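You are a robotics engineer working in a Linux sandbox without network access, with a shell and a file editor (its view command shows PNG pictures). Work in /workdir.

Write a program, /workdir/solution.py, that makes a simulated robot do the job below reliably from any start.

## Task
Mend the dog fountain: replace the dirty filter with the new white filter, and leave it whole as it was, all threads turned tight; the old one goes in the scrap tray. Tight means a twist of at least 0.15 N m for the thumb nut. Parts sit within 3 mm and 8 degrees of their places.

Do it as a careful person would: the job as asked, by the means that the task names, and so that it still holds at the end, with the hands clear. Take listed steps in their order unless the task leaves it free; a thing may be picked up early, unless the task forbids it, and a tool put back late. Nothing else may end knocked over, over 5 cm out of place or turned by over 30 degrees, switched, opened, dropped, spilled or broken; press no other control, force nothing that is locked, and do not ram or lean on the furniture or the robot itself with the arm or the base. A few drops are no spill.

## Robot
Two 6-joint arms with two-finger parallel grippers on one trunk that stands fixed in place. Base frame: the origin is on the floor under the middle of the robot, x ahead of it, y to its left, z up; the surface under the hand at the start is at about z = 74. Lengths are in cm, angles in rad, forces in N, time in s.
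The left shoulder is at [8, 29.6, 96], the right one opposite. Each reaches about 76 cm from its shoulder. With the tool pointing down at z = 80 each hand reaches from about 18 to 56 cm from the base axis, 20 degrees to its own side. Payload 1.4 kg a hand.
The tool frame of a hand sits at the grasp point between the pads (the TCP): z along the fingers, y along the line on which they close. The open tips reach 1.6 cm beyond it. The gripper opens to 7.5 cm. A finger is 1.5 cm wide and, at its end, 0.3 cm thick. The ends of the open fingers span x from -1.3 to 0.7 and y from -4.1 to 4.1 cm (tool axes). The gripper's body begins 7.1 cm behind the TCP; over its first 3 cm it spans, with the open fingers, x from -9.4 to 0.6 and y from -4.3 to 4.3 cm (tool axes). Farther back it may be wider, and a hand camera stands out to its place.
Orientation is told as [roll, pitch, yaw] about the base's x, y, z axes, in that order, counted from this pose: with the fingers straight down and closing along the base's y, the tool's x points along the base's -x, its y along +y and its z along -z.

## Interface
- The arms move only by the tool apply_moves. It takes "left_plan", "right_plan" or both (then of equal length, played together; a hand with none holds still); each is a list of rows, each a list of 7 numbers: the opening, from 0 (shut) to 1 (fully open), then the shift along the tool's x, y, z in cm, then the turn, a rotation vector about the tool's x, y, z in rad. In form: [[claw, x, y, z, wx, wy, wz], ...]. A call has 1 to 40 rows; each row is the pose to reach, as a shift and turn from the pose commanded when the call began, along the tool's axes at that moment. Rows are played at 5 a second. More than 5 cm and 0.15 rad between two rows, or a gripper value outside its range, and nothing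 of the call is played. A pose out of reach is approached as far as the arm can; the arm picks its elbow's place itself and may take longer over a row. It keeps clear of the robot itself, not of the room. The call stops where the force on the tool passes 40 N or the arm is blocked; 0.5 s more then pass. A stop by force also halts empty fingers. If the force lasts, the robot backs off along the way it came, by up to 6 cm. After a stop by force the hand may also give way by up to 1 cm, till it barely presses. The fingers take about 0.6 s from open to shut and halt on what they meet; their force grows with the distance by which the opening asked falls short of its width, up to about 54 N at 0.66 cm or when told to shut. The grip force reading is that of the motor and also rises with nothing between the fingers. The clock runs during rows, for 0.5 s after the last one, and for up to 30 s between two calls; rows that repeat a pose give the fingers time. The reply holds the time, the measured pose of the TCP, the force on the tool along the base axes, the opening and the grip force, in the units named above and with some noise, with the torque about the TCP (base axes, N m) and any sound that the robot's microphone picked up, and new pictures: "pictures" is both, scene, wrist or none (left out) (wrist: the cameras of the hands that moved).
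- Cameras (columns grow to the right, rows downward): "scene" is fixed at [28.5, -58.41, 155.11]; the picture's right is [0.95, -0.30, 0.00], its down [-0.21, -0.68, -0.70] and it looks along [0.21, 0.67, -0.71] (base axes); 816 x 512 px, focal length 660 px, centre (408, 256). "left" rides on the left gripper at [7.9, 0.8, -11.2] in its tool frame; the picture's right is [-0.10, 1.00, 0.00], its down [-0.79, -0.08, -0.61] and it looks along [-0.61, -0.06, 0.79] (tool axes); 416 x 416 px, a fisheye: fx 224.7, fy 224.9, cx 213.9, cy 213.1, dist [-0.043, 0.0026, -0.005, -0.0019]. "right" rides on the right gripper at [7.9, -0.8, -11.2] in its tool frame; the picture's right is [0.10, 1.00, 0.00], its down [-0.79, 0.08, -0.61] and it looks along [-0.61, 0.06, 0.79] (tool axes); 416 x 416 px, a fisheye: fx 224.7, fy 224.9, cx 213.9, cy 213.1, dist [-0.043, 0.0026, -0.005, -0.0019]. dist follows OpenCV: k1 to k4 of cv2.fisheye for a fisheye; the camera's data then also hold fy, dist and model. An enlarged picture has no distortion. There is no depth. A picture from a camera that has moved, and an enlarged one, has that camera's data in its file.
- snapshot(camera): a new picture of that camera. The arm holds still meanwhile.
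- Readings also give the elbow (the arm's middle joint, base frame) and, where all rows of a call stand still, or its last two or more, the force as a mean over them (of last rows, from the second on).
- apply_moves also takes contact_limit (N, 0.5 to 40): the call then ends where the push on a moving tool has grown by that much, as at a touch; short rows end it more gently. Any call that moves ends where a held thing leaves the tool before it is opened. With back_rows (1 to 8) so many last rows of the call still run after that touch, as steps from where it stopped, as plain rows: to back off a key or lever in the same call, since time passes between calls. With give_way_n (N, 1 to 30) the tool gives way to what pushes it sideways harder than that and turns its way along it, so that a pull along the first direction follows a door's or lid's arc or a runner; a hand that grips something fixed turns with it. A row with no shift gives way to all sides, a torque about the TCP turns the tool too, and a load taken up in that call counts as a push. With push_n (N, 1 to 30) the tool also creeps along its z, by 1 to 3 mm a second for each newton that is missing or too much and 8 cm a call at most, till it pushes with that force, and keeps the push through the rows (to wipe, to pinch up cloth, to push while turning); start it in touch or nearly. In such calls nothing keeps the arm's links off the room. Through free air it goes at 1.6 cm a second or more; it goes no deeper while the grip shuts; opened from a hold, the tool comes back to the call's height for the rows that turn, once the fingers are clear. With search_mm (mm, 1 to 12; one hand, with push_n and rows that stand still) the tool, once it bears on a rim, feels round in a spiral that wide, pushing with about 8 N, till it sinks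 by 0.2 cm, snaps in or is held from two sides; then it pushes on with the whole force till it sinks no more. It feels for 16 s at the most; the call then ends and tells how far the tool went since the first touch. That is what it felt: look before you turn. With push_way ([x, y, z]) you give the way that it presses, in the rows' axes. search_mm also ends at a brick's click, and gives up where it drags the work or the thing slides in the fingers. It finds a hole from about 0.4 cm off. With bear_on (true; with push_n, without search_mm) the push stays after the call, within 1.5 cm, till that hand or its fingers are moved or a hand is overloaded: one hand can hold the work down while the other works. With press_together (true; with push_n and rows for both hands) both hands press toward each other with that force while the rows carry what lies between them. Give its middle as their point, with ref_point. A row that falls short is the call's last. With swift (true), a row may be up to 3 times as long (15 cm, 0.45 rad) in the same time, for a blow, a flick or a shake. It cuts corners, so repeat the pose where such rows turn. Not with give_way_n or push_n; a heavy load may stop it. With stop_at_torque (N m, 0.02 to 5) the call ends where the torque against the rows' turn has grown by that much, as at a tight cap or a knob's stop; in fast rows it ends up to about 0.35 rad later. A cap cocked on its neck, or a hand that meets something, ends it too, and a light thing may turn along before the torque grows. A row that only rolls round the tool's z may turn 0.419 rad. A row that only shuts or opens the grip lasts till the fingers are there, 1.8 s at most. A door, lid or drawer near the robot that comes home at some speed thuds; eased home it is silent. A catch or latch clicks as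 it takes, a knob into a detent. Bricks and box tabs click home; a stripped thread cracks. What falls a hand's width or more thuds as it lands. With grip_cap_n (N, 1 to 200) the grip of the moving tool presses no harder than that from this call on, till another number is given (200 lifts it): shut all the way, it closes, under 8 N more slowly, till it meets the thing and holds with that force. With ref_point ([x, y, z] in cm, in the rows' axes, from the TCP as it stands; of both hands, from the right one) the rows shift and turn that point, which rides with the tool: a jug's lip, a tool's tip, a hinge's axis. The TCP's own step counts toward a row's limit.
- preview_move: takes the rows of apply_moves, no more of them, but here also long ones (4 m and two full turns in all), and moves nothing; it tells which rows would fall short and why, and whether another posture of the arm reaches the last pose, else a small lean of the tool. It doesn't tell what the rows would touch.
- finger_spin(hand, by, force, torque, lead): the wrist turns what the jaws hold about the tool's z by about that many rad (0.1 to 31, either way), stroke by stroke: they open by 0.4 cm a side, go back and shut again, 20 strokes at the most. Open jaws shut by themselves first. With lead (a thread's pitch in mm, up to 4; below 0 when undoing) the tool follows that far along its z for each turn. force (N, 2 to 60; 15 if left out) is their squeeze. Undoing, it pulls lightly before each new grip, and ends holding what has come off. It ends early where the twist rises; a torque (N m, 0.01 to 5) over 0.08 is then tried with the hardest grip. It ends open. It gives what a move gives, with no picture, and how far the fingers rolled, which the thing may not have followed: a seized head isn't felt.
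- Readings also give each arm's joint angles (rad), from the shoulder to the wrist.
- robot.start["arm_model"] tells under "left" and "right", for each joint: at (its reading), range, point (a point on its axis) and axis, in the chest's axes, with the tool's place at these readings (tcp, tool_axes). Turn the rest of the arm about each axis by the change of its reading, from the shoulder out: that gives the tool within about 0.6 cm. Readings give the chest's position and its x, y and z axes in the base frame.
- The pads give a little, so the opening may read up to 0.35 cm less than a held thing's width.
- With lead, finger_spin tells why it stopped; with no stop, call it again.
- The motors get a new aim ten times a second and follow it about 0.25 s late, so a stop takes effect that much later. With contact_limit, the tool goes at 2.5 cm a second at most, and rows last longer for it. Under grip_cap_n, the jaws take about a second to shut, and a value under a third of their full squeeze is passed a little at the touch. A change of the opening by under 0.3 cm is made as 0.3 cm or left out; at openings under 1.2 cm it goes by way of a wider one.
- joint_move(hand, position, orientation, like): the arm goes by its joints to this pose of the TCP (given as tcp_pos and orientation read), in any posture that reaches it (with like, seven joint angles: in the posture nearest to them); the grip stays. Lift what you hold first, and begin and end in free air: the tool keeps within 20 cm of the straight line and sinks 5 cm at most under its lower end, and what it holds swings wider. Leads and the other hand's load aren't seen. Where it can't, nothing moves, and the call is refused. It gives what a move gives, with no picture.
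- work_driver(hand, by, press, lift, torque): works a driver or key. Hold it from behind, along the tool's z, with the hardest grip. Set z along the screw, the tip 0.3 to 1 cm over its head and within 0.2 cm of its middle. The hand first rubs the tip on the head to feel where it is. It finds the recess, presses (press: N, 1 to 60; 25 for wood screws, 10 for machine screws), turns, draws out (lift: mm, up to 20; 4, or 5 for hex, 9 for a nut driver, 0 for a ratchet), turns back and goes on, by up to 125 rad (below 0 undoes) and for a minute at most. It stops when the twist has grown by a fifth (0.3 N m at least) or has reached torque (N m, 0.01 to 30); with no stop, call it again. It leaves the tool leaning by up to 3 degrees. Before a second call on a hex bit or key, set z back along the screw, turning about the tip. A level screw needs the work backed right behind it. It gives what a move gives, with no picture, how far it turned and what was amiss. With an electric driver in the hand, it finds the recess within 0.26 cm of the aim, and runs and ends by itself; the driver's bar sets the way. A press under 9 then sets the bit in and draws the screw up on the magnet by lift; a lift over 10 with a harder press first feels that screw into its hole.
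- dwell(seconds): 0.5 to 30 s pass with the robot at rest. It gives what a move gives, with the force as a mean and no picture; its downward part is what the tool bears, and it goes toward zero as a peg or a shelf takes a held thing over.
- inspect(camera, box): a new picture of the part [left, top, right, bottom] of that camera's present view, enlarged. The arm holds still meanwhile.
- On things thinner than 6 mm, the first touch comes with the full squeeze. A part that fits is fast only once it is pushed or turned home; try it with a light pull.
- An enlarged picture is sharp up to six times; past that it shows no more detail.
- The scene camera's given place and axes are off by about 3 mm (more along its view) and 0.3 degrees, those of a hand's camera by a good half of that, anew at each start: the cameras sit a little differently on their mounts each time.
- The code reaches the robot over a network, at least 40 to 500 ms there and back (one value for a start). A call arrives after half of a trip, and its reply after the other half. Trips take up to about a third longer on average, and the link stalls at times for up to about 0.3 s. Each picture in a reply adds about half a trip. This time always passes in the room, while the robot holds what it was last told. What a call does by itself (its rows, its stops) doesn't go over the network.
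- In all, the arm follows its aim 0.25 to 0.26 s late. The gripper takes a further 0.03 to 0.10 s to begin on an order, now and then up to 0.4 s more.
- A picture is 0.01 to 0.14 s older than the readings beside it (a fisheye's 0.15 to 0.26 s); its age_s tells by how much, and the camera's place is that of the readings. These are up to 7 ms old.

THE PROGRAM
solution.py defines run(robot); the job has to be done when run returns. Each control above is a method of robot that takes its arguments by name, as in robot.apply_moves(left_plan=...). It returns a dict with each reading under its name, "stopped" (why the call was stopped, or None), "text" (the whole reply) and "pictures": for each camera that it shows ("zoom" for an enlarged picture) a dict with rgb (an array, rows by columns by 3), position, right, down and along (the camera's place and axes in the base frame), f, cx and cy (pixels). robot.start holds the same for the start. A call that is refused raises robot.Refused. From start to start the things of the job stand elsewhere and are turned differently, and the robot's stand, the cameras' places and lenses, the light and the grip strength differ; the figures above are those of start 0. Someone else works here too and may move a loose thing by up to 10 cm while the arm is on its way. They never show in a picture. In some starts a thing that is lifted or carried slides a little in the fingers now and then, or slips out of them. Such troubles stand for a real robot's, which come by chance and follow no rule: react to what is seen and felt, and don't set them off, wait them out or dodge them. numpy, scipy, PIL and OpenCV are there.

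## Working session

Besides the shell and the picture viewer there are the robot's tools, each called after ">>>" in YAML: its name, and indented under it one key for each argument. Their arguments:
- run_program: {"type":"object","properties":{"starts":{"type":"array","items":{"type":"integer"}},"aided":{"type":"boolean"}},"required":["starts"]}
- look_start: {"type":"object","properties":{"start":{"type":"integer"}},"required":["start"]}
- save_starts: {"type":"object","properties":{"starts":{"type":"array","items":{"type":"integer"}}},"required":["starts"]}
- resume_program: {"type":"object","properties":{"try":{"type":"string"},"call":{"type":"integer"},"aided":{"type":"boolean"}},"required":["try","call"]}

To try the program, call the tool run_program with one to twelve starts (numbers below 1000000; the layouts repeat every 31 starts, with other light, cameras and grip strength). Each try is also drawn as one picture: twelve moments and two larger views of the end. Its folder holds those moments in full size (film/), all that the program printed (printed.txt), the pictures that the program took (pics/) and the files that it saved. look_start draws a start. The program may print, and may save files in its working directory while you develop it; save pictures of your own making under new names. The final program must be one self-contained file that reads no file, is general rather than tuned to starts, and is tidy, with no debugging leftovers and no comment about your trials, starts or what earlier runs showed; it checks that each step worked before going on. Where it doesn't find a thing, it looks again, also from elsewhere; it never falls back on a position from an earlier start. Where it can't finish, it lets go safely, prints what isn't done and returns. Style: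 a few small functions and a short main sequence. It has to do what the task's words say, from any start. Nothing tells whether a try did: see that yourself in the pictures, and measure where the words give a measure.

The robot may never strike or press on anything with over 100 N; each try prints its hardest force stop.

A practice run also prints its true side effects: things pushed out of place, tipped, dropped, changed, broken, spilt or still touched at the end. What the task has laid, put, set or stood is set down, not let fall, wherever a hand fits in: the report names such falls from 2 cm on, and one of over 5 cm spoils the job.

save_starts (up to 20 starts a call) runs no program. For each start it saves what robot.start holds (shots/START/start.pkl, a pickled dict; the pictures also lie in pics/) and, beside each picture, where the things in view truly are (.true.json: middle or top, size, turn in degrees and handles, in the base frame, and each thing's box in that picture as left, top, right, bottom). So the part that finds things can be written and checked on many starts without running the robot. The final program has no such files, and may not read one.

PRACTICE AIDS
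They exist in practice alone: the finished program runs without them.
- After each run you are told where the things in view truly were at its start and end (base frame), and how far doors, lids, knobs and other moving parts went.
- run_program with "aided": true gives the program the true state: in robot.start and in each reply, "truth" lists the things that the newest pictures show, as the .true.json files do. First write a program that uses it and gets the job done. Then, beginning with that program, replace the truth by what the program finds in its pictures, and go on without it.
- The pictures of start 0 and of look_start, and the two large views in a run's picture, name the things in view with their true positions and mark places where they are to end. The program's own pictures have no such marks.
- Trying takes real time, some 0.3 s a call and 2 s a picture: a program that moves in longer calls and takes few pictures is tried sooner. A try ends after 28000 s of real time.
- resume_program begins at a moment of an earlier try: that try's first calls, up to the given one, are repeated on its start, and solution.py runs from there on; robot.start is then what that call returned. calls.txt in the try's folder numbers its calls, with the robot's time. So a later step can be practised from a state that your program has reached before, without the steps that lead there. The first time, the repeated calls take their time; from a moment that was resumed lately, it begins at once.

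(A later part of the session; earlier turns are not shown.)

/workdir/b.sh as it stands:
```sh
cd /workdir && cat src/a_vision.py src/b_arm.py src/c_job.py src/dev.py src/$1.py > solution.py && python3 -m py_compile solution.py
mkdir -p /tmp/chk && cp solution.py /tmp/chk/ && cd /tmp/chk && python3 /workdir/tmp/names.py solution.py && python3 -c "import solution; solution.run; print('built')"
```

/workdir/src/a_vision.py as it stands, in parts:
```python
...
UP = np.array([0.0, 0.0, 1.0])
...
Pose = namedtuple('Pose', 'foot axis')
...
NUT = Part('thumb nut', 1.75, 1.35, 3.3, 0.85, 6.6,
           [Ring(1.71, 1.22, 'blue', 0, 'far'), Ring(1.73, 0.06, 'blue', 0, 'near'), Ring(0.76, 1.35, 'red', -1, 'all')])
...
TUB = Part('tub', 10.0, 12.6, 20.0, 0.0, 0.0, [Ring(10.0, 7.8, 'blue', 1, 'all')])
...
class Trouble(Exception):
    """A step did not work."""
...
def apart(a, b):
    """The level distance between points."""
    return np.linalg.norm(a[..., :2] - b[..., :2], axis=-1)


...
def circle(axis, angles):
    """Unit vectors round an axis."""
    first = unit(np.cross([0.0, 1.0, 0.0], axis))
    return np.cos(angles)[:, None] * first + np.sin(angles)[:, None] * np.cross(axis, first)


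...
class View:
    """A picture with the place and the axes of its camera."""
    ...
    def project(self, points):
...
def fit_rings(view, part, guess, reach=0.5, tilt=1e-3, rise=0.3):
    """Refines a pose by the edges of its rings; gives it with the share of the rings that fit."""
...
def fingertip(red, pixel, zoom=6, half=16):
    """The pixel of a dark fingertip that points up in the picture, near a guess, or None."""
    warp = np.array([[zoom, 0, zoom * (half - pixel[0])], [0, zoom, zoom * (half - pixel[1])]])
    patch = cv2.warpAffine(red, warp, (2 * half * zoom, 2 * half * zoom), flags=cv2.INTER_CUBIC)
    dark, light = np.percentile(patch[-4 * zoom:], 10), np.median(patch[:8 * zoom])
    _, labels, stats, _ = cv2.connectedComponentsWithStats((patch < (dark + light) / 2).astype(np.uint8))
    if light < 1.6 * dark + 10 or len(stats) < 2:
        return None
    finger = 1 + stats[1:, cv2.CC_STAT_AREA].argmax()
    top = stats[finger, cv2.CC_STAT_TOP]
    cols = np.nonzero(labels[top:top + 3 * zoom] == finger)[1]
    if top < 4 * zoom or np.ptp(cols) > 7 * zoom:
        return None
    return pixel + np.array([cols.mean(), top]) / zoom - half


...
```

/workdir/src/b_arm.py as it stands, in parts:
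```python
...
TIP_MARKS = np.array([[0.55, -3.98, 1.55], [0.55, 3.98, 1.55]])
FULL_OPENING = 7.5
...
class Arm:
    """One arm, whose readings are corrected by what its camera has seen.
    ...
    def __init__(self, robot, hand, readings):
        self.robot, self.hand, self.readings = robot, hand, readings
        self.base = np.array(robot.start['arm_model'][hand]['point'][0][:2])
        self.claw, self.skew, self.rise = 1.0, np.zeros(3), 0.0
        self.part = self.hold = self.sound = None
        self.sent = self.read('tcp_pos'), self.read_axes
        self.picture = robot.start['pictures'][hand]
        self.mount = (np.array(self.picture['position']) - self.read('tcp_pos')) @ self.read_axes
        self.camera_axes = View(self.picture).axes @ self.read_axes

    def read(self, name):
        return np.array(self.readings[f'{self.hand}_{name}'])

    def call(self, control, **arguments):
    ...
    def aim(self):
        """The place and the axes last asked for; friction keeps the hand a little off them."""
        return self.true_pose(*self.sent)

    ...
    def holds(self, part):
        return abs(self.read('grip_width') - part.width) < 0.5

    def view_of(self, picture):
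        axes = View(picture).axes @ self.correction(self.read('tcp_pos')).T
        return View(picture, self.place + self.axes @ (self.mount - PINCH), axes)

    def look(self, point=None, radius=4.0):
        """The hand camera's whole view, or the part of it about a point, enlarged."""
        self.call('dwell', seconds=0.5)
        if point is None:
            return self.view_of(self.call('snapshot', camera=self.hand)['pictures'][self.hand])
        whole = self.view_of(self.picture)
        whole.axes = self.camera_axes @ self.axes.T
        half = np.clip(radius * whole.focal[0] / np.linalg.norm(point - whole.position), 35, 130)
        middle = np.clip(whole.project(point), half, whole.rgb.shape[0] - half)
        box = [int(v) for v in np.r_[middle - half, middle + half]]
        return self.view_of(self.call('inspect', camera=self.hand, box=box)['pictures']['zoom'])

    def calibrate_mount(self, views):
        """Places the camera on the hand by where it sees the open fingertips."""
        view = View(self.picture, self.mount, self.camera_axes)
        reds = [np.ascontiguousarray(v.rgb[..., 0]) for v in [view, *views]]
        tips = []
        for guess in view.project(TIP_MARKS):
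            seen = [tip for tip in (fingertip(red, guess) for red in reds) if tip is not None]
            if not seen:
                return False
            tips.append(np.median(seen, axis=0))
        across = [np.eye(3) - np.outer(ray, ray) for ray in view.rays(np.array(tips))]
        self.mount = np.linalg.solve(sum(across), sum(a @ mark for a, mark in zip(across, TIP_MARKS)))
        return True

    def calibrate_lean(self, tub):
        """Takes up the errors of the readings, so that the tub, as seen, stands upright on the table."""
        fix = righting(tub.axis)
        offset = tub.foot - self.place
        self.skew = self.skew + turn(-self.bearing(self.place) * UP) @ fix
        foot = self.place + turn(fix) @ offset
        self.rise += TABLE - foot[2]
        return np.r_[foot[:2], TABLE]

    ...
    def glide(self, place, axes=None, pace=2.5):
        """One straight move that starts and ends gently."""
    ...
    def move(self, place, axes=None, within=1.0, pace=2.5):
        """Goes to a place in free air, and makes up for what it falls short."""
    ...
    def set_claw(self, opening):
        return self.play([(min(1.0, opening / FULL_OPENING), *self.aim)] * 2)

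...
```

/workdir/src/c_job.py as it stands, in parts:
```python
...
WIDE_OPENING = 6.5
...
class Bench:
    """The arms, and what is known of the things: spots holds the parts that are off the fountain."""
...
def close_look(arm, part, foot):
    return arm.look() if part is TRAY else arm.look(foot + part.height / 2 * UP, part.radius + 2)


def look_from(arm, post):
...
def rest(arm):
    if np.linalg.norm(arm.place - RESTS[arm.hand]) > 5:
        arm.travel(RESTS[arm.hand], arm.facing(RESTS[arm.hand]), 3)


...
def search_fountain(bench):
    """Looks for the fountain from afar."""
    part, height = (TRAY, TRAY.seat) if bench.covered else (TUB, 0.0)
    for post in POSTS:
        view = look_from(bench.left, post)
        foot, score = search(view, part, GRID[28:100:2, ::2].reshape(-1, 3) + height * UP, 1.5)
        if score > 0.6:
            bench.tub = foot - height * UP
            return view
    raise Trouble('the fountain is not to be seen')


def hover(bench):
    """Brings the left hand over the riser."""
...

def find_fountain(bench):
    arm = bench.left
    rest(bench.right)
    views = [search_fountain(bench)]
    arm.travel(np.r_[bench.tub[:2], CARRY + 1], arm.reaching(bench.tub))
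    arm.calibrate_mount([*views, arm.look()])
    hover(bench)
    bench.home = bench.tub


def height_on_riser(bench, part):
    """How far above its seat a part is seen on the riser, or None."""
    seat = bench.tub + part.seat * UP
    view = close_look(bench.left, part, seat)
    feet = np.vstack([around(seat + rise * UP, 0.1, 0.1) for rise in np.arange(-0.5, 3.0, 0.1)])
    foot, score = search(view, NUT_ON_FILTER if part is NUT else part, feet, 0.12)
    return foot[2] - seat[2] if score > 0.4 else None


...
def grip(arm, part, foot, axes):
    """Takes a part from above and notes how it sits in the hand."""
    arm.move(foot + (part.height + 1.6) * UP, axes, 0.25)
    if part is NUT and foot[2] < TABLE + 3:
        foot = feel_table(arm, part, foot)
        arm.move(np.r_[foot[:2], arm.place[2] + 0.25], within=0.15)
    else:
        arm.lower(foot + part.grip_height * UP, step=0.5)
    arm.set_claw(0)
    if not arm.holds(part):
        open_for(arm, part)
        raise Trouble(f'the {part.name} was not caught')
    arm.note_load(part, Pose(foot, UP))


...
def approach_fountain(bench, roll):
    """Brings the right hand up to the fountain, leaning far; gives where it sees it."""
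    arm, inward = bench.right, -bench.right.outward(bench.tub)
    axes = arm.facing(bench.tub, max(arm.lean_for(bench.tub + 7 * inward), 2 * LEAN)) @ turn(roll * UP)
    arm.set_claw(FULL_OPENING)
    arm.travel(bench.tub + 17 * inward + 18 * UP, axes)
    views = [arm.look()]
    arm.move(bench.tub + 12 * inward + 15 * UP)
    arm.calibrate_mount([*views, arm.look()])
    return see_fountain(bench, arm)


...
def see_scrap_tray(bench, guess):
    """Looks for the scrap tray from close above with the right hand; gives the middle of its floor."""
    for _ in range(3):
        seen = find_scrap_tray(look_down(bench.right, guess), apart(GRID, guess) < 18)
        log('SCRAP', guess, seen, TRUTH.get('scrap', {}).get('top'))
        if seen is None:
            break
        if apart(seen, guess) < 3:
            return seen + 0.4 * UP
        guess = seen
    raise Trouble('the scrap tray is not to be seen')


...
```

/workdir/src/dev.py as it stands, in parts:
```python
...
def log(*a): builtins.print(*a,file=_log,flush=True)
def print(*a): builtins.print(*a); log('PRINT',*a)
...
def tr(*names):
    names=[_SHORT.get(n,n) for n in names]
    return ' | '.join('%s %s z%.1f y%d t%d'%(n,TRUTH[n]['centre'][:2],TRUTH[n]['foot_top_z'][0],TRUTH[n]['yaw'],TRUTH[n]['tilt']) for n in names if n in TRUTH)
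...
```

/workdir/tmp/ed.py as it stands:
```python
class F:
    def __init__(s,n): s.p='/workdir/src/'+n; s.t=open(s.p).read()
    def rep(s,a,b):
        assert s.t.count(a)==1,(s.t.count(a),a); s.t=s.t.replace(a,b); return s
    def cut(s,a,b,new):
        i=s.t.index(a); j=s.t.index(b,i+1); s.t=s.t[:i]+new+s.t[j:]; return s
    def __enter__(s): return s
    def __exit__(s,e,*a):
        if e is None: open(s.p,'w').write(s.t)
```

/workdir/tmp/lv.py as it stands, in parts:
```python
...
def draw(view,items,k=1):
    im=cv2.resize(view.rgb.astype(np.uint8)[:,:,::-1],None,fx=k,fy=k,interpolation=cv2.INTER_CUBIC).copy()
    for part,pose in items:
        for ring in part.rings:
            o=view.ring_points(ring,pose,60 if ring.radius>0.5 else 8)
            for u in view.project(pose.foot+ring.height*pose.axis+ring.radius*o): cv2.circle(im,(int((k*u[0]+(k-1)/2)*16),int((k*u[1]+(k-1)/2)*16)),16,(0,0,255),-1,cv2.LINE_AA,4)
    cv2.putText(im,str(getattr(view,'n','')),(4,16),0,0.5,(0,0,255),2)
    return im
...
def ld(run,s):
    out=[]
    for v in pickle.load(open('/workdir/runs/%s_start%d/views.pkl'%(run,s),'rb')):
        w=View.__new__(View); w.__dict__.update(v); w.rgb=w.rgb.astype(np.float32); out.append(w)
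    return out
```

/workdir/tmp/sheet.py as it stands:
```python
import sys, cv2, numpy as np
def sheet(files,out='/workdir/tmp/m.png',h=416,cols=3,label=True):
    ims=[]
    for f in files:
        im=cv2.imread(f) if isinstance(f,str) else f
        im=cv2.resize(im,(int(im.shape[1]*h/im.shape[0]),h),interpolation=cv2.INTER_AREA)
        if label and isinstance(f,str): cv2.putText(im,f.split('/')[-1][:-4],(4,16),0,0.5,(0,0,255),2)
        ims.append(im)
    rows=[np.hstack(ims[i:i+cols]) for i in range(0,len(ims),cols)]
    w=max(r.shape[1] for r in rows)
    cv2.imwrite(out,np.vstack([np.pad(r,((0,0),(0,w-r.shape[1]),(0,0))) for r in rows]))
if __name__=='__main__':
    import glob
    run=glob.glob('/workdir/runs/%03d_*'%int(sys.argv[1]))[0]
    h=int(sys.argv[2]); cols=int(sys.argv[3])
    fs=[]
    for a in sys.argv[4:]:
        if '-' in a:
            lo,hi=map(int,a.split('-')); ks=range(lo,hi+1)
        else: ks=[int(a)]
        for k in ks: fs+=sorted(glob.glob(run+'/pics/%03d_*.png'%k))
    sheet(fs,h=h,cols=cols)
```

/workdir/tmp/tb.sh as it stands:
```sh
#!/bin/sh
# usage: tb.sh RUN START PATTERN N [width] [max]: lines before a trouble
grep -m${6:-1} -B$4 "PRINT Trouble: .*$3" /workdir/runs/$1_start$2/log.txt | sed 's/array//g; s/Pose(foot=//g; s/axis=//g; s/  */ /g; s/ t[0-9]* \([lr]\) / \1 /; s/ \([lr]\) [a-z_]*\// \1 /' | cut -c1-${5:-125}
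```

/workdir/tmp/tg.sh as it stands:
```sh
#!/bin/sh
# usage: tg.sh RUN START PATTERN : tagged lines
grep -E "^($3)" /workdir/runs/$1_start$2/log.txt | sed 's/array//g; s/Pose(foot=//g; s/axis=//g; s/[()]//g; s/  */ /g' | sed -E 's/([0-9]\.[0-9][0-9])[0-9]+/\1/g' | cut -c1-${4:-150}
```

>>> run_program:
  starts: [39,41,42,47,54,56,57,59,61,31,33,44]
  aided: true

```text
start 39: the program ran to its end; ended at 631 s after 381 calls; force stops 0; side effects: none; picture: runs/032_start39/film.png
truly, at the start (base frame, cm): fountain tub middle [49.0, 19.4, 80.3], turned -136.0 degrees; white filter middle [40.5, -3.4, 75.5], turned -123.0 degrees; steel drinking tray middle [49.0, 19.4, 82.7], turned -136.0 degrees; fountain spout middle [49.0, 19.4, 86.1], turned -136.0 degrees; scrap top [53.2, -19.6, 74.4], turned -121.0 degrees; china owl middle [48.5, -1.0, 78.6], turned -79.0 degrees; scrap tray middle [53.2, -19.6, 75.5], turned -121.0 degrees; china duck middle [36.5, 56.9, 77.6], turned -86.0 degrees
truly, at the end (base frame, cm): fountain tub middle [45.5, 19.8, 80.3], turned -137.0 degrees; white filter middle [40.5, -3.4, 75.5], turned -123.0 degrees; steel drinking tray middle [54.1, 42.7, 75.7], turned -102.0 degrees; thumb nut middle [45.5, 19.8, 81.3], turned -137.0 degrees; fountain spout middle [32.5, 33.2, 75.5], turned -117.0 degrees; dirty filter middle [45.5, 19.8, 79.1], turned -137.0 degrees; scrap top [53.2, -19.6, 74.4], turned -121.0 degrees; scrap tray middle [53.2, -19.6, 75.5], turned -121.0 degrees
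Trouble: the thumb nut was not caught.
Trouble: the thumb nut was not caught.
Trouble: the thumb nut was not caught.
Trouble: the thumb nut was not caught.
Not done: take the thumb nut off; take the dirty filter off; put the dirty filter in the scrap tray; fit the white filter; fit the thumb nut; fit the drinking tray; fit the spout; put the fountain back.

start 41: the program ran to its end; ended at 1837 s after 1006 calls; force stops 0; side effects: none; picture: runs/032_start41/film.png
truly, at the start (base frame, cm): fountain tub middle [54.6, 17.7, 80.3], turned -65.0 degrees; white filter middle [40.3, -10.4, 75.5], turned -163.0 degrees; steel drinking tray middle [54.6, 17.7, 82.7], turned -65.0 degrees; fountain spout middle [54.6, 17.7, 86.1], turned -65.0 degrees; scrap top [53.2, -24.6, 74.4], turned -94.0 degrees; china duck middle [36.5, 47.0, 77.6], turned -86.0 degrees; china owl middle [48.5, -11.0, 78.6], turned -79.0 degrees; scrap tray middle [53.2, -24.6, 75.5], turned -94.0 degrees
truly, at the end (base frame, cm): fountain tub middle [54.1, 16.9, 80.3], turned -63.0 degrees; steel drinking tray middle [54.2, 17.0, 82.7], turned -61.0 degrees; fountain spout middle [54.1, 16.9, 86.1], turned -65.0 degrees; dirty filter middle [53.1, -25.1, 75.9], turned -101.0 degrees; scrap top [53.2, -24.6, 74.4], turned -94.0 degrees; china duck middle [36.5, 47.0, 77.6], turned -86.0 degrees; scrap tray middle [53.2, -24.6, 75.5], turned -94.0 degrees; china owl middle [48.5, -11.0, 78.6], turned -79.0 degrees
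The fountain is mended.

start 42: the program ran to its end; ended at 1889 s after 1016 calls; force stops 0; side effects: none; picture: runs/032_start42/film.png
truly, at the start (base frame, cm): fountain tub middle [55.2, 18.8, 80.3], turned -116.0 degrees; white filter middle [43.1, -0.8, 75.5], turned -180.0 degrees; steel drinking tray middle [55.2, 18.8, 82.7], turned -116.0 degrees; fountain spout middle [55.2, 18.8, 86.1], turned -116.0 degrees; scrap top [55.2, -21.1, 74.4], turned -84.0 degrees; china owl middle [53.5, -6.0, 78.6], turned -79.0 degrees; china duck middle [41.5, 51.9, 77.6], turned -86.0 degrees; scrap tray middle [55.2, -21.1, 75.5], turned -84.0 degrees
truly, at the end (base frame, cm): fountain tub middle [54.7, 19.2, 80.3], turned -135.0 degrees; steel drinking tray middle [54.7, 19.2, 82.7], turned -123.0 degrees; fountain spout middle [54.7, 19.2, 86.1], turned -117.0 degrees; dirty filter middle [55.0, -21.3, 75.9], turned 121.0 degrees; scrap top [55.2, -21.1, 74.4], turned -84.0 degrees; china duck middle [41.5, 51.9, 77.6], turned -86.0 degrees; scrap tray middle [55.2, -21.1, 75.5], turned -84.0 degrees
The fountain is mended.

start 47: the program ran to its end; ended at 1816 s after 1029 calls; force stops 0; side effects: none; picture: runs/032_start47/film.png
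truly, at the start (base frame, cm): fountain tub middle [50.8, 19.6, 80.3], turned -93.0 degrees; white filter middle [40.0, 1.7, 75.5], turned 136.0 degrees; steel drinking tray middle [50.8, 19.6, 82.7], turned -93.0 degrees; fountain spout middle [50.8, 19.6, 86.1], turned -93.0 degrees; scrap top [52.4, -14.9, 74.4], turned -80.0 degrees; china owl middle [53.5, 4.0, 78.6], turned -79.0 degrees; scrap tray middle [52.4, -14.9, 75.5], turned -80.0 degrees; china duck middle [41.5, 61.9, 77.6], turned -86.0 degrees
truly, at the end (base frame, cm): fountain tub middle [49.8, 20.0, 80.3], turned -96.0 degrees; steel drinking tray middle [49.9, 20.0, 82.7], turned -94.0 degrees; fountain spout middle [49.8, 20.0, 86.1], turned -95.0 degrees; dirty filter middle [52.1, -15.1, 75.9], turned -147.0 degrees; scrap top [52.4, -14.9, 74.4], turned -80.0 degrees; china duck middle [41.5, 61.9, 77.6], turned -86.0 degrees; scrap tray middle [52.4, -14.9, 75.5], turned -80.0 degrees
Trouble: the white filter is no longer where it was seen.
The fountain is mended.

start 54: the program ran to its end; ended at 1762 s after 1033 calls; force stops 0; side effects: none; picture: runs/032_start54/film.png
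truly, at the start (base frame, cm): fountain tub middle [54.5, 16.8, 80.3], turned -63.0 degrees; white filter middle [31.5, 1.1, 75.5], turned 88.0 degrees; steel drinking tray middle [54.5, 16.8, 82.7], turned -63.0 degrees; fountain spout middle [54.5, 16.8, 86.1], turned -63.0 degrees; scrap top [41.5, -27.4, 74.4], turned -86.0 degrees; china owl middle [48.5, -11.0, 78.6], turned -79.0 degrees; china duck middle [36.5, 46.9, 77.6], turned -86.0 degrees; scrap tray middle [41.5, -27.4, 75.5], turned -86.0 degrees
truly, at the end (base frame, cm): fountain tub middle [53.7, 17.2, 80.3], turned -63.0 degrees; steel drinking tray middle [53.8, 17.2, 82.7], turned -65.0 degrees; fountain spout middle [53.7, 17.2, 86.1], turned -64.0 degrees; dirty filter middle [40.7, -28.1, 75.9], turned -99.0 degrees; scrap top [41.5, -27.4, 74.4], turned -86.0 degrees; china duck middle [36.5, 46.9, 77.6], turned -86.0 degrees; scrap tray middle [41.5, -27.4, 75.5], turned -86.0 degrees; china owl middle [48.5, -11.0, 78.6], turned -79.0 degrees
Trouble: the dirty filter is no longer where it was seen.
The fountain is mended.

start 56: the program ran to its end; ended at 1601 s after 1005 calls; force stops 0; side effects: none; picture: runs/032_start56/film.png
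truly, at the start (base frame, cm): fountain tub middle [50.3, 23.7, 80.3], turned -69.0 degrees; white filter middle [46.5, 6.4, 75.5], turned -92.0 degrees; steel drinking tray middle [50.3, 23.7, 82.7], turned -69.0 degrees; fountain spout middle [50.3, 23.7, 86.1], turned -69.0 degrees; scrap top [49.5, -17.0, 74.4], turned -74.0 degrees; china owl middle [53.5, -1.0, 78.6], turned -79.0 degrees; china duck middle [41.5, 57.0, 77.6], turned -86.0 degrees; scrap tray middle [49.5, -17.0, 75.5], turned -74.0 degrees
truly, at the end (base frame, cm): fountain tub middle [49.6, 23.9, 80.3], turned -73.0 degrees; steel drinking tray middle [49.6, 23.9, 82.7], turned -71.0 degrees; fountain spout middle [49.6, 23.9, 86.1], turned -70.0 degrees; dirty filter middle [49.3, -17.3, 75.9], turned -136.0 degrees; scrap top [49.5, -17.0, 74.4], turned -74.0 degrees; china duck middle [41.5, 57.0, 77.6], turned -86.0 degrees; scrap tray middle [49.5, -17.0, 75.5], turned -74.0 degrees
The fountain is mended.

start 57: the program ran to its end; ended at 1887 s after 1031 calls; force stops 0; side effects: none; picture: runs/032_start57/film.png
truly, at the start (base frame, cm): fountain tub middle [49.8, 25.4, 80.3], turned -41.0 degrees; white filter middle [37.7, -9.5, 75.5], turned -143.0 degrees; steel drinking tray middle [49.8, 25.4, 82.7], turned -41.0 degrees; fountain spout middle [49.8, 25.4, 86.1], turned -41.0 degrees; scrap top [60.1, -18.4, 74.4], turned -119.0 degrees; china owl middle [48.5, -1.0, 78.6], turned -79.0 degrees; china duck middle [36.5, 56.9, 77.6], turned -86.0 degrees; scrap tray middle [60.1, -18.4, 75.5], turned -119.0 degrees
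truly, at the end (base frame, cm): fountain tub middle [49.5, 25.7, 80.3], turned -45.0 degrees; steel drinking tray middle [49.5, 25.8, 82.7], turned -39.0 degrees; fountain spout middle [49.5, 25.7, 86.1], turned -41.0 degrees; dirty filter middle [60.0, -18.4, 75.9], turned -109.0 degrees; scrap top [60.1, -18.4, 74.4], turned -119.0 degrees
Trouble: the dirty filter is no longer where it was seen.
The fountain is mended.

start 59: the program ran to its end; ended at 1589 s after 1008 calls; force stops 0; side effects: none; picture: runs/032_start59/film.png
truly, at the start (base frame, cm): fountain tub middle [52.6, 28.9, 80.3], turned -95.0 degrees; white filter middle [35.1, -2.4, 75.5], turned 100.0 degrees; steel drinking tray middle [52.6, 28.9, 82.7], turned -95.0 degrees; fountain spout middle [52.6, 28.9, 86.1], turned -95.0 degrees; scrap top [50.4, -13.1, 74.4], turned -96.0 degrees; china owl middle [48.5, 4.0, 78.6], turned -79.0 degrees; scrap tray middle [50.4, -13.1, 75.5], turned -96.0 degrees; china duck middle [36.5, 61.9, 77.6], turned -86.0 degrees
truly, at the end (base frame, cm): fountain tub middle [51.7, 29.1, 80.3], turned -92.0 degrees; steel drinking tray middle [51.8, 29.2, 82.7], turned -94.0 degrees; fountain spout middle [51.7, 29.1, 86.1], turned -93.0 degrees; dirty filter middle [50.7, -13.2, 75.9], turned -167.0 degrees; scrap top [50.4, -13.1, 74.4], turned -96.0 degrees; china duck middle [36.5, 61.9, 77.6], turned -86.0 degrees; scrap tray middle [50.4, -13.1, 75.5], turned -96.0 degrees; china owl middle [48.5, 4.0, 78.6], turned -79.0 degrees
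The fountain is mended.

start 61: the program ran to its end; ended at 1566 s after 906 calls; force stops 0; side effects: none; picture: runs/032_start61/film.png
truly, at the start (base frame, cm): fountain tub middle [48.4, 22.5, 80.3], turned -59.0 degrees; white filter middle [36.7, -8.2, 75.5], turned -53.0 degrees; steel drinking tray middle [48.4, 22.5, 82.7], turned -59.0 degrees; fountain spout middle [48.4, 22.5, 86.1], turned -59.0 degrees; scrap top [60.6, -14.3, 74.4], turned -93.0 degrees; china owl middle [48.5, -1.0, 78.6], turned -79.0 degrees; china duck middle [36.5, 56.9, 77.6], turned -86.0 degrees; scrap tray middle [60.6, -14.3, 75.5], turned -93.0 degrees
truly, at the end (base frame, cm): fountain tub middle [48.8, 22.2, 80.3], turned -59.0 degrees; steel drinking tray middle [48.9, 22.2, 82.7], turned -61.0 degrees; fountain spout middle [48.8, 22.2, 86.1], turned -60.0 degrees; dirty filter middle [60.5, -14.3, 75.9], turned -135.0 degrees; scrap top [60.7, -14.3, 74.4], turned -93.0 degrees
The fountain is mended.

start 31: the program ran to its end; ended at 1979 s after 1024 calls; force stops 0; side effects: none; picture: runs/032_start31/film.png
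truly, at the start (base frame, cm): fountain tub middle [56.4, 17.9, 80.3], turned -123.0 degrees; white filter middle [33.4, -6.8, 75.5], turned 62.0 degrees; steel drinking tray middle [56.4, 17.9, 82.7], turned -123.0 degrees; fountain spout middle [56.4, 17.9, 86.1], turned -123.0 degrees; scrap top [48.8, -15.4, 74.4], turned -51.0 degrees; china owl middle [48.5, -1.0, 78.6], turned -79.0 degrees; scrap tray middle [48.8, -15.4, 75.5], turned -51.0 degrees; china duck middle [36.5, 56.9, 77.6], turned -86.0 degrees
truly, at the end (base frame, cm): fountain tub middle [55.5, 18.4, 80.3], turned -128.0 degrees; steel drinking tray middle [55.6, 18.4, 82.7], turned -127.0 degrees; fountain spout middle [55.5, 18.4, 86.1], turned -122.0 degrees; dirty filter middle [49.1, -15.6, 75.9], turned -156.0 degrees; scrap top [48.8, -15.4, 74.4], turned -51.0 degrees; china duck middle [36.5, 56.9, 77.6], turned -86.0 degrees; scrap tray middle [48.8, -15.4, 75.5], turned -51.0 degrees
Trouble: the dirty filter is no longer where it was seen.
The fountain is mended.

start 33: the program ran to its end; ended at 1836 s after 1007 calls; force stops 0; side effects: none; picture: runs/032_start33/film.png
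truly, at the start (base frame, cm): fountain tub middle [55.9, 18.6, 80.3], turned -116.0 degrees; white filter middle [38.8, -5.0, 75.5], turned -134.0 degrees; steel drinking tray middle [55.9, 18.6, 82.7], turned -116.0 degrees; fountain spout middle [55.9, 18.6, 86.1], turned -116.0 degrees; scrap top [45.9, -17.8, 74.4], turned -95.0 degrees; scrap tray middle [45.9, -17.8, 75.5], turned -95.0 degrees; china owl middle [53.5, -6.0, 78.6], turned -79.0 degrees; china duck middle [41.5, 51.9, 77.6], turned -86.0 degrees
truly, at the end (base frame, cm): fountain tub middle [55.1, 19.1, 80.3], turned -121.0 degrees; steel drinking tray middle [55.1, 19.1, 82.7], turned -128.0 degrees; fountain spout middle [55.1, 19.1, 86.1], turned -118.0 degrees; dirty filter middle [45.9, -18.3, 75.9], turned -177.0 degrees; scrap top [45.9, -17.8, 74.4], turned -95.0 degrees; china duck middle [41.5, 51.9, 77.6], turned -86.0 degrees; scrap tray middle [45.9, -17.8, 75.5], turned -95.0 degrees
The fountain is mended.

start 44: the program ran to its end; ended at 1434 s after 905 calls; force stops 0; side effects: none; picture: runs/032_start44/film.png
truly, at the start (base frame, cm): fountain tub middle [44.9, 20.3, 80.3], turned -109.0 degrees; white filter middle [44.0, -3.6, 75.5], turned -176.0 degrees; steel drinking tray middle [44.9, 20.3, 82.7], turned -109.0 degrees; fountain spout middle [44.9, 20.3, 86.1], turned -109.0 degrees; scrap top [55.8, -27.3, 74.4], turned -116.0 degrees; china owl middle [48.5, -11.0, 78.6], turned -79.0 degrees; china duck middle [36.5, 46.9, 77.6], turned -86.0 degrees; scrap tray middle [55.8, -27.3, 75.5], turned -116.0 degrees
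truly, at the end (base frame, cm): fountain tub middle [45.3, 20.1, 80.3], turned -112.0 degrees; steel drinking tray middle [45.4, 20.2, 82.7], turned -110.0 degrees; fountain spout middle [45.3, 20.1, 86.1], turned -111.0 degrees; dirty filter middle [55.9, -27.7, 75.9], turned 158.0 degrees; scrap top [55.9, -27.3, 74.4], turned -116.0 degrees; scrap tray middle [55.9, -27.3, 75.5], turned -116.0 degrees; china owl middle [48.5, -11.0, 78.6], turned -79.0 degrees
The fountain is mended.
```

```bash
cd /workdir; tmp/tb.sh 032 39 'not caught' 26 175; tmp/tg.sh 032 39 'FOUNTAIN' 120
```

```text
 #211 l look_from/move [ 28.79 0.16 105.17] [ -0.5 -25.2 -10.9] F [-1.9 4.3 -1.6] Tz -0.08 w 7.49 
SPOT dirty filter [33.5 6.5 74. ] 1.9999990463256836
SPOT thumb nut [36.5 43.5 74. ] 2.0
 #214 l straddle_nut/set_claw [ 28.75 0.18 105.16] [ -0.4 -25.3 -11. ] F [-1. 1.9 -1. ] Tz -0.06 w 6.48 
 #215 l travel/move [46.19 19.8 91.58] [ 0.2 -24.4 -13.9] F [-4.4 0.7 -1. ] Tz 0.04 w 6.48 
FOUNTAIN left [46.84 19.53 74. ] [ 1.44 -0.8 0. ] 0.62 tub [45.7, 19.9] z74.0 y-137 t0
 #218 l straddle_nut/move [46.32 19.87 83.96] [ 0.3 -24.8 -13.9] F [ 0.9 -0.4 1.1] Tz 0.07 w 6.48 
 #219 l straddle_nut/move [46.74 19.79 83.81] [ 0.1 -0.6 -13.8] F [-8.3 1. -0.4] Tz 0.02 w 6.48 
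 #220 l straddle_nut/move [46.81 19.62 83.7 ] [ 0.1 -0.5 -14.1] F [-6.7 2. -0.3] Tz -0.01 w 6.48 
FOUNTAIN left [46.31 19.49 74. ] [ 3.18 -0.77 0. ] 0.86 tub [45.7, 19.9] z74.0 y-137 t0
 #223 l straddle_nut/move [45.83 19.7 83.57] [ 0.7 0.6 -14.2] F [ 6.3 -1.4 0. ] Tz 0.04 w 6.48 
 #224 l straddle_nut/move [46.39 19.56 83.75] [ 0.4 -0.2 -14.3] F [-7.1 1.9 0.6] Tz 0.05 w 6.48 
FOUNTAIN left [46.38 19.63 74. ] [ 3.13 -0.77 0. ] 0.83 tub [45.7, 19.9] z74.0 y-137 t0
 #227 l straddle_nut/move [46.1 19.94 82.03] [ 0.2 0.1 -14.1] F [-0.8 0.6 1.8] Tz 0.01 w 6.48 
 #228 l straddle_nut/move [46.09 19.89 81.79] [ 0.2 0.2 -14.1] F [-6.5 0.3 0.9] Tz 0.0 w 6.48 
 #229 l straddle_nut/move [46.35 19.74 81.69] [ 0.2 0. -14.2] F [-5.4 1.4 0.7] Tz 0.0 w 6.48 
 #230 l trace_swivel/roll [46.16 19.81 81.46] [ -0.8 0. -113.8] F [ 4.8 -2.2 -1.5] Tz 0.04 w 6.48 
OFF [-0.96 -0.68 0.06] [-0.15 -0.18] tub [45.7, 19.9] z74.0 y-137 t0 | nut [45.7, 19.9] z80.6 y-137 t0
 #233 l trace_swivel/roll [46.49 19.47 81.57] [ 0.1 -0.6 -15.1] F [-4.2 0.2 0.4] Tz -0.06 w 6.48 
OFF [-0.08 0.1 0.08] [ 0.55 -0.07] tub [45.7, 19.9] z74.0 y-136 t0 | nut [45.7, 19.9] z80.6 y-136 t0
 #236 l trace_swivel/roll [46.08 19.68 81.35] [ 0.7 -0. 85.1] F [ 5.1 -0.2 -1.3] Tz -0.06 w 6.48 
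OFF [-0.18 0.92 0.57] [-0.73 0.69] tub [45.7, 19.9] z74.0 y-136 t0 | nut [45.7, 19.9] z80.6 y-136 t0
 #239 l grip_nut/roll [45.23 19.17 81.3 ] [ -0.9 0.1 -113.9] F [ 5.4 -1.9 -0.5] Tz 0.01 w 6.48 
OFF [ 0.01 -0.27 0.2 ] [-0.34 -0.63] tub [45.7, 19.9] z74.0 y-137 t0 | nut [45.7, 19.9] z80.6 y-137 t0
 #242 l unscrew_nut/grip_nut [45.3 18.97 81.46] [ -0.5 0.1 -114.3] F [ 1.1 0.3 -3.6] Tz 0.02 w 6.48 
 #243 l grip_nut/set_claw [45.46 18.89 81.46] [ -0.1 0.1 -114.4] F [ 1.2 0.5 -0.4] Tz 0.04 w 4.9 
PRINT Trouble: the thumb nut was not caught.
FOUNTAIN left [50.1 18.62 74. ] [ 1.34 -0.69 0. ] 0.59 tub [49.0, 19.4] z74.0 y-136 t0
FOUNTAIN left [50.07 19.07 74. ] [ 1.29 -0.56 0. ] 0.58 tub [49.0, 19.4] z74.0 y-136 t0
FOUNTAIN left [50.09 19.06 74. ] [ 1.38 -0.54 0. ] 0.56 tub [49.0, 19.4] z74.0 y-136 t0
FOUNTAIN left [46.67 19.49 74. ] [ 1.37 -0.51 0. ] 0.52 tub [45.7, 19.8] z74.0 y-137 t0
FOUNTAIN left [46.69 19.45 74. ] [ 1.43 -0.64 0. ] 0.59 tub [45.7, 19.8] z74.0 y-137 t0
FOUNTAIN right [45.25 20.46 74. ] [-4.1 4.24 0. ] -2.12 tub [45.7, 19.8] z74.0 y-137 t0
FOUNTAIN left [46.79 19.57 74. ] [ 1.37 -0.6 0. ] 0.57 tub [45.7, 19.9] z74.0 y-137 t0
FOUNTAIN left [46.82 19.55 74. ] [ 1.39 -0.6 0. ] 0.60 tub [45.7, 19.9] z74.0 y-137 t0
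FOUNTAIN left [46.84 19.53 74. ] [ 1.44 -0.8 0. ] 0.62 tub [45.7, 19.9] z74.0 y-137 t0
FOUNTAIN left [46.31 19.49 74. ] [ 3.18 -0.77 0. ] 0.86 tub [45.7, 19.9] z74.0 y-137 t0
FOUNTAIN left [46.38 19.63 74. ] [ 3.13 -0.77 0. ] 0.83 tub [45.7, 19.9] z74.0 y-137 t0
FOUNTAIN left [46.74 19.46 74. ] [ 1.4 -0.78 0. ] 0.55 tub [45.7, 19.9] z74.0 y-137 t0
FOUNTAIN left [46.27 19.49 74. ] [ 2.86 -0.92 0. ] 0.83 tub [45.7, 19.9] z74.0 y-137 t0
FOUNTAIN left [46.3 19.48 74. ] [ 3.19 -0.64 0. ] 0.85 tub [45.7, 19.9] z74.0 y-137 t0
FOUNTAIN left [46.67 19.4 74. ] [ 1.29 -0.73 0. ] 0.59 tub [45.6, 19.9] z74.0 y-137 t0
FOUNTAIN left [46.17 19.47 74. ] [ 2.99 -0.72 0. ] 0.86 tub [45.6, 19.9] z74.0 y-137 t0
FOUNTAIN left [46.18 19.43 74. ] [ 3.24 -0.72 0. ] 0.84 tub [45.6, 19.9] z74.0 y-137 t0
FOUNTAIN left [46.61 19.35 74. ] [ 1.33 -0.81 0. ] 0.58 tub [45.5, 19.9] z74.0 y-137 t0
FOUNTAIN left [46.15 19.51 74. ] [ 2.98 -0.87 0. ] 0.85 tub [45.5, 19.9] z74.0 y-137 t0
FOUNTAIN left [46.11 19.44 74. ] [ 3.24 -0.81 0. ] 0.86 tub [45.5, 19.9] z74.0 y-137 t0
```

```bash
cd /workdir && for s in 41 42 47 54 56 57 59 61 31 33 44; do echo -n "$s "; tmp/tg.sh 032 $s 'FELT' 120; grep -A8 "^FELT" runs/032_start$s/log.txt | grep set_claw | awk '{print "      w",$NF}' | head -1;  done
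```

```text
41 FELT [31.5 7.57 74.19] [31.48, 7.5 , 74.2 ], [-0., 0., 1.] nut [30.9, 6.4] z74.0 y-148 t0
      w 3.2
42 FELT [35.46 7.59 74.17] [35.41, 7.6 , 74.18], [-0., 0., 1.] nut [35.5, 7.9] z74.0 y130 t0
      w 3.33
47 FELT [34.37 33.45 73.98] [34.27, 33.44, 73.99], [-0., -0., 1.] nut [34.3, 33.4] z74.0 y-152 t0
      w 3.18
54 FELT [31.76 57.88 74.13] [31.88, 57.89, 74.16], [-0., -0., 1.] nut [31.8, 57.7] z74.0 y-92 t0
      w 3.41
56 FELT [34.69 -3.18 74.4 ] [34.61, -3.26, 74.42], [-0., 0., 1.] nut [34.0, -4.2] z74.0 y-179 t0
      w 3.42
57 FELT [30.9 14.1 74.06] [30.85, 14.06, 74.07], [-0., 0., 1.] nut [30.7, 13.2] z74.0 y-133 t0
      w 3.2
59 FELT [35.87 51.46 74.09] [35.91, 51.43, 74.1 ], [-0., -0., 1.] nut [36.4, 51.0] z74.0 y-152 t0
      w 3.33
61 FELT [34.96 43.78 73.86] [34.97, 43.83, 73.87], [-0., -0., 1.] nut [35.1, 43.4] z74.0 y-110 t0
      w 3.42
31 FELT [33.91 45.76 74.17] [33.83, 45.72, 74.15], [ 0., -0., 1.] nut [33.7, 46.3] z74.0 y-140 t0
      w 3.31
33 FELT [34.86 63.56 74.34] [34.86, 63.41, 74.32], [ 0., -0., 1.] nut [35.1, 62.7] z74.0 y-106 t0
      w 3.18
44 FELT [31.39 -8.27 74.27] [31.32, -8.29, 74.28], [-0., 0., 1.] nut [31.7, -7.6] z74.0 y130 t0
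      w 3.42
```

```bash
cd /workdir && cat > tmp/q.py <<'E'
import sys; sys.path.insert(0,'/workdir/tmp')
from lv import *
import glob,os
PINCH = np.array([-0.3, 0.0, 0.9]); TIP=np.array([[0.55, -3.98, 1.55], [0.55, 3.98, 1.55]])
for d in sorted(glob.glob('runs/032_*')):
    run,s=d[5:8],int(d.split('start')[1])
    V=[v for v in ld(run,s) if v.hand[0]=='left']
    m=lambda v:(v.position-v.hand[1])@v.hand[2]+PINCH
    w=[v for v in V if v.dist is not None]
    print(s,m(V[0]),m(V[-1]),(m(V[-1])-m(V[0])),'f',w[0].focal, 'dist',np.round(w[0].dist,3))
V=ld('032',39)
sel=[v for v in V if v.where[0]=='off_centre'][:4]
ims=[]
for v in [V[0],V[1]]+sel[2:4]:
    im=draw(v,[(TUB,fit_rings(v,TUB,Pose(np.array([46.38,19.63,74]),UP),0.8,0.05)[0])] if v.where[0]=='off_centre' else [],2)
    ims.append(im[:,:])
cv2.imwrite('tmp/m.png',np.vstack([np.hstack(ims[:2]),np.hstack(ims[2:])])[::1])
E
python3 tmp/q.py
```

```text
31 [  7.86   0.76 -11.28] [  7.95   0.82 -11.33] [ 0.09  0.06 -0.05] f [224.7 224.9] dist [-0.04  0.   -0.01 -0.  ]
33 [  7.87   0.74 -11.31] [  7.96   0.76 -11.26] [0.09 0.01 0.05] f [224.7 224.9] dist [-0.04  0.   -0.01 -0.  ]
39 [  7.85   0.81 -11.28] [  7.36   0.59 -10.58] [-0.49 -0.21  0.7 ] f [224.7 224.9] dist [-0.04  0.   -0.01 -0.  ]
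41 [  7.87   0.75 -11.3 ] [  7.53   0.74 -11.25] [-0.33 -0.    0.05] f [224.7 224.9] dist [-0.04  0.   -0.01 -0.  ]
42 [  7.89   0.8  -11.29] [  7.79   0.9  -11.51] [-0.1   0.1  -0.21] f [224.7 224.9] dist [-0.04  0.   -0.01 -0.  ]
44 [  7.83   0.78 -11.26] [  7.74   0.74 -10.97] [-0.09 -0.04  0.28] f [224.7 224.9] dist [-0.04  0.   -0.01 -0.  ]
47 [  7.87   0.77 -11.27] [  8.12   0.68 -11.31] [ 0.25 -0.09 -0.04] f [224.7 224.9] dist [-0.04  0.   -0.01 -0.  ]
54 [  7.91   0.75 -11.3 ] [  8.05   0.77 -11.46] [ 0.13  0.02 -0.17] f [224.7 224.9] dist [-0.04  0.   -0.01 -0.  ]
56 [  7.9   0.8 -11.3] [  8.08   0.76 -11.43] [ 0.18 -0.05 -0.13] f [224.7 224.9] dist [-0.04  0.   -0.01 -0.  ]
57 [  7.93   0.8  -11.32] [  7.82   0.75 -11.31] [-0.11 -0.04  0.01] f [224.7 224.9] dist [-0.04  0.   -0.01 -0.  ]
59 [  7.93   0.75 -11.29] [  8.23   0.72 -11.33] [ 0.3  -0.03 -0.04] f [224.7 224.9] dist [-0.04  0.   -0.01 -0.  ]
61 [  7.89   0.73 -11.29] [  7.95   0.73 -11.35] [ 0.06  0.   -0.07] f [224.7 224.9] dist [-0.04  0.   -0.01 -0.  ]
```

```bash
cd /workdir && cat > tmp/q.py <<'E'
import sys; sys.path.insert(0,'/workdir/tmp')
from lv import *
import glob,os,json
PINCH = np.array([-0.3, 0.0, 0.9]); TIP=np.array([[0.55, -3.98, 1.55], [0.55, 3.98, 1.55]])
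rows=[]
for s in (39,41,44):
    V=[v for v in ld('032',s) if v.hand[0]=='left']
    v0=V[0]; g=v0.project(v0.hand[1]+(TIP-PINCH)@v0.hand[2].T)
    print(sorted(glob.glob('runs/032_start%d/pics/*'%s))[:4])
    row=[]
    for v in V[:4]+[x for x in V if x.where[0]=='look_from'][1:3]:
        red=np.ascontiguousarray(v.rgb[...,0]); t=[fingertip(red,x) for x in g]
        print(s,v.n,v.where[:2],[None if a is None else (a-b).round(1) for a,b in zip(t,g)])
        for a,b in zip(t,g):
            x,y=b.round().astype(int); im=cv2.resize(v.rgb[y-16:y+16,x-16:x+16,::-1].astype(np.uint8),None,fx=4,fy=4,interpolation=cv2.INTER_CUBIC).copy()
            if a is not None: cv2.circle(im,(int((a[0]-x+16.5)*4),int((a[1]-y+16.5)*4)),2,(0,0,255),-1)
            row.append(im)
    rows.append(np.hstack(row))
cv2.imwrite('tmp/m.png',np.vstack(rows))
E
python3 tmp/q.py
```

```text
['runs/032_start39/pics/000_left.json', 'runs/032_start39/pics/000_left.png', 'runs/032_start39/pics/000_right.json', 'runs/032_start39/pics/000_right.png']
39 5 ['look_from', 'search_fountain'] [array([-0.6,  1.5]), None]
39 8 ['find_fountain', 'attempt'] [array([-0.7,  1.5]), array([13.9, -9.8])]
39 11 ['see_fountain', 'see_fountain'] [array([-0.6,  1.5]), array([ 13.7, -10.7])]
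39 14 ['see_fountain', 'see_fountain'] [array([-0.6,  1.7]), array([-2.3,  0.2])]
39 18 ['look_from', 'survey'] [array([-0.7,  1.7]), array([-2.1,  2. ])]
39 22 ['look_from', 'survey'] [None, array([-2.3,  2. ])]
['runs/032_start41/pics/000_left.json', 'runs/032_start41/pics/000_left.png', 'runs/032_start41/pics/000_right.json', 'runs/032_start41/pics/000_right.png']
41 5 ['look_from', 'search_fountain'] [array([-0.9, -4.7]), array([ 0.6, -3.7])]
41 8 ['find_fountain', 'attempt'] [array([-0.8, -3.3]), array([ 0.5, -4. ])]
41 11 ['see_fountain', 'see_fountain'] [array([-0.8, -3.3]), array([ 0.5, -4.3])]
41 14 ['see_fountain', 'see_fountain'] [array([-0.8, -3.3]), array([ 0.8, -3.8])]
41 18 ['look_from', 'survey'] [array([-0.7, -4.2]), array([ 0.8, -3.5])]
41 22 ['look_from', 'survey'] [array([-1. , -3.3]), array([ 0.3, -3.7])]
['runs/032_start44/pics/000_left.json', 'runs/032_start44/pics/000_left.png', 'runs/032_start44/pics/000_right.json', 'runs/032_start44/pics/000_right.png']
44 5 ['look_from', 'search_fountain'] [array([-0.5,  0.5]), array([1.7, 1. ])]
44 8 ['find_fountain', 'attempt'] [array([-0.5,  0.3]), array([1.8, 1.2])]
44 11 ['see_fountain', 'see_fountain'] [array([-0.5,  0.5]), array([1.8, 1.2])]
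44 15 ['look_from', 'survey'] [None, array([1.5, 1. ])]
44 15 ['look_from', 'survey'] [None, array([1.5, 1. ])]
44 19 ['look_from', 'survey'] [array([-0.4, -0.3]), array([ 4. , -5.3])]
```

View /workdir/tmp/m.png

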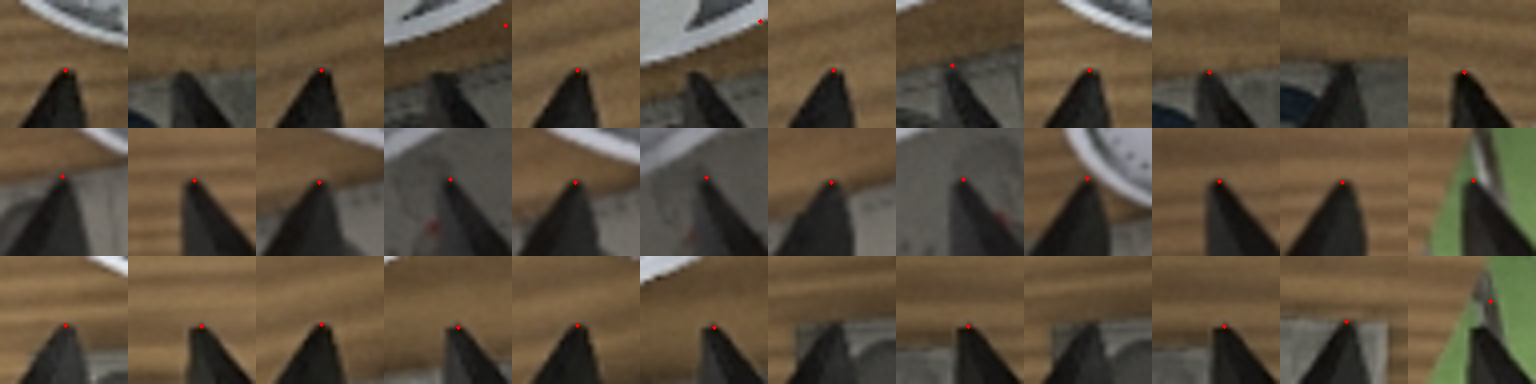

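```bash
cd /workdir && cat > tmp/e2.py <<'E'
from ed import F
with F('a_vision.py') as f:
    f.rep('''    if top < 4 * zoom or np.ptp(cols) > 7 * zoom:
        return None
    return pixel + np.array([cols.mean(), top]) / zoom - half
''','''    offset = np.array([cols.mean(), top]) / zoom - half
    return pixel + offset if np.linalg.norm(offset) < 9 and np.ptp(cols) < 7 * zoom else None
''')
with F('b_arm.py') as f:
    f.rep('''        self.camera_axes = View(self.picture).axes @ self.read_axes
''','''        self.camera_axes = View(self.picture).axes @ self.read_axes
        self.sightings = [(pixel, []) for pixel in View(self.picture, self.mount, self.camera_axes).project(TIP_MARKS)]
        self.calibrate_mount(self.picture)
''')
    f.rep('''            return self.view_of(self.call('snapshot', camera=self.hand)['pictures'][self.hand])
''','''            picture = self.call('snapshot', camera=self.hand)['pictures'][self.hand]
            self.calibrate_mount(picture)
            return self.view_of(picture)
''')
    f.cut("    def calibrate_mount(self, views):","    def calibrate_lean",'''    def calibrate_mount(self, picture):
        """Places the camera on the hand by where its pictures so far show the tips of the fully open fingers."""
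        view = View(picture, self.mount, self.camera_axes)
        for guess, seen in self.sightings:
            tip = fingertip(np.ascontiguousarray(view.rgb[..., 0]), guess)
            if tip is not None and self.read('grip_width') > FULL_OPENING - 0.1:
                seen.append(tip)
        if all(seen for _, seen in self.sightings):
            rays = view.rays(np.array([np.median(seen, axis=0) for _, seen in self.sightings]))
            across = [np.eye(3) - np.outer(ray, ray) for ray in rays]
            self.mount = np.linalg.solve(sum(across), sum(a @ mark for a, mark in zip(across, TIP_MARKS)))

''')
with F('c_job.py') as f:
    f.rep('''            bench.tub = foot - height * UP
            return view
''','''            bench.tub = foot - height * UP
            return
''')
    f.cut("def find_fountain(bench):","def height_on_riser",'''def find_fountain(bench):
    rest(bench.right)
    search_fountain(bench)
    hover(bench)
    bench.home = bench.tub


''')
    f.rep('''    views = [arm.look()]
    arm.move(bench.tub + 12 * inward + 15 * UP)
    arm.calibrate_mount([*views, arm.look()])
''','''    arm.look()
    arm.move(bench.tub + 12 * inward + 15 * UP)
''')
    f.rep('''    arm.set_claw(0)
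    if not arm.holds(NUT):
        raise Trouble('the thumb nut was not caught')
    if hard:''','''    for _ in range(3):
        arm.set_claw(0)
        if arm.holds(NUT):
            break
        arm.set_claw(WIDE_OPENING)
        arm.glide(arm.aim[0] + 0.3 * UP)
    else:
        raise Trouble('the thumb nut was not caught')
    if hard:''')
E
PYTHONPATH=tmp:$PYTHONPATH python3 tmp/e2.py && cat > src/t9.py <<'E'

_rng=np.random.default_rng()
_play=Arm.play
_left=[4]
def _dropping(self,steps,**o):
    if self.part and _left[0] and len(steps)>3 and not o:
        start=self.aim[0]; d=np.linalg.norm(np.diff([start]+[s[1] for s in steps],axis=0),axis=1)
        hit=np.nonzero(_rng.random(len(steps))<d*RATE)[0]
        if len(hit):
            k=int(hit[0]); _left[0]-=1; wide=(self.part.width+0.8)/7.5
            tail=(steps[k:]+[steps[-1]]*3)[:3]
            steps=(steps[:k]+[(wide,*s[1:]) for s in tail])[-40:]
            part,self.part=self.part,None
            _play(self,steps); self.set_claw(0); self.part=part
            log('DROP',part.name,'foot',steps[k][1]+steps[k][2]@self.hold.foot,'from axis %.1f'%apart(steps[k][1],B[0].tub),[sys._getframe(i).f_code.co_name for i in (2,3,4,5)])
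            self.call('snapshot',camera='scene'); self.call('snapshot',camera=self.hand)
            log('LANDED',tr(part.name,'tub'))
            raise Trouble(f'the {self.part.name} slipped from the hand')
    return _play(self,steps,**o)
Arm.play=_dropping
RATE=0.008
B=[]
_init=Bench.__init__
def _init2(self,robot): _init(self,robot); B.append(self)
Bench.__init__=_init2
E
sh b.sh t9
```

```text
built
```

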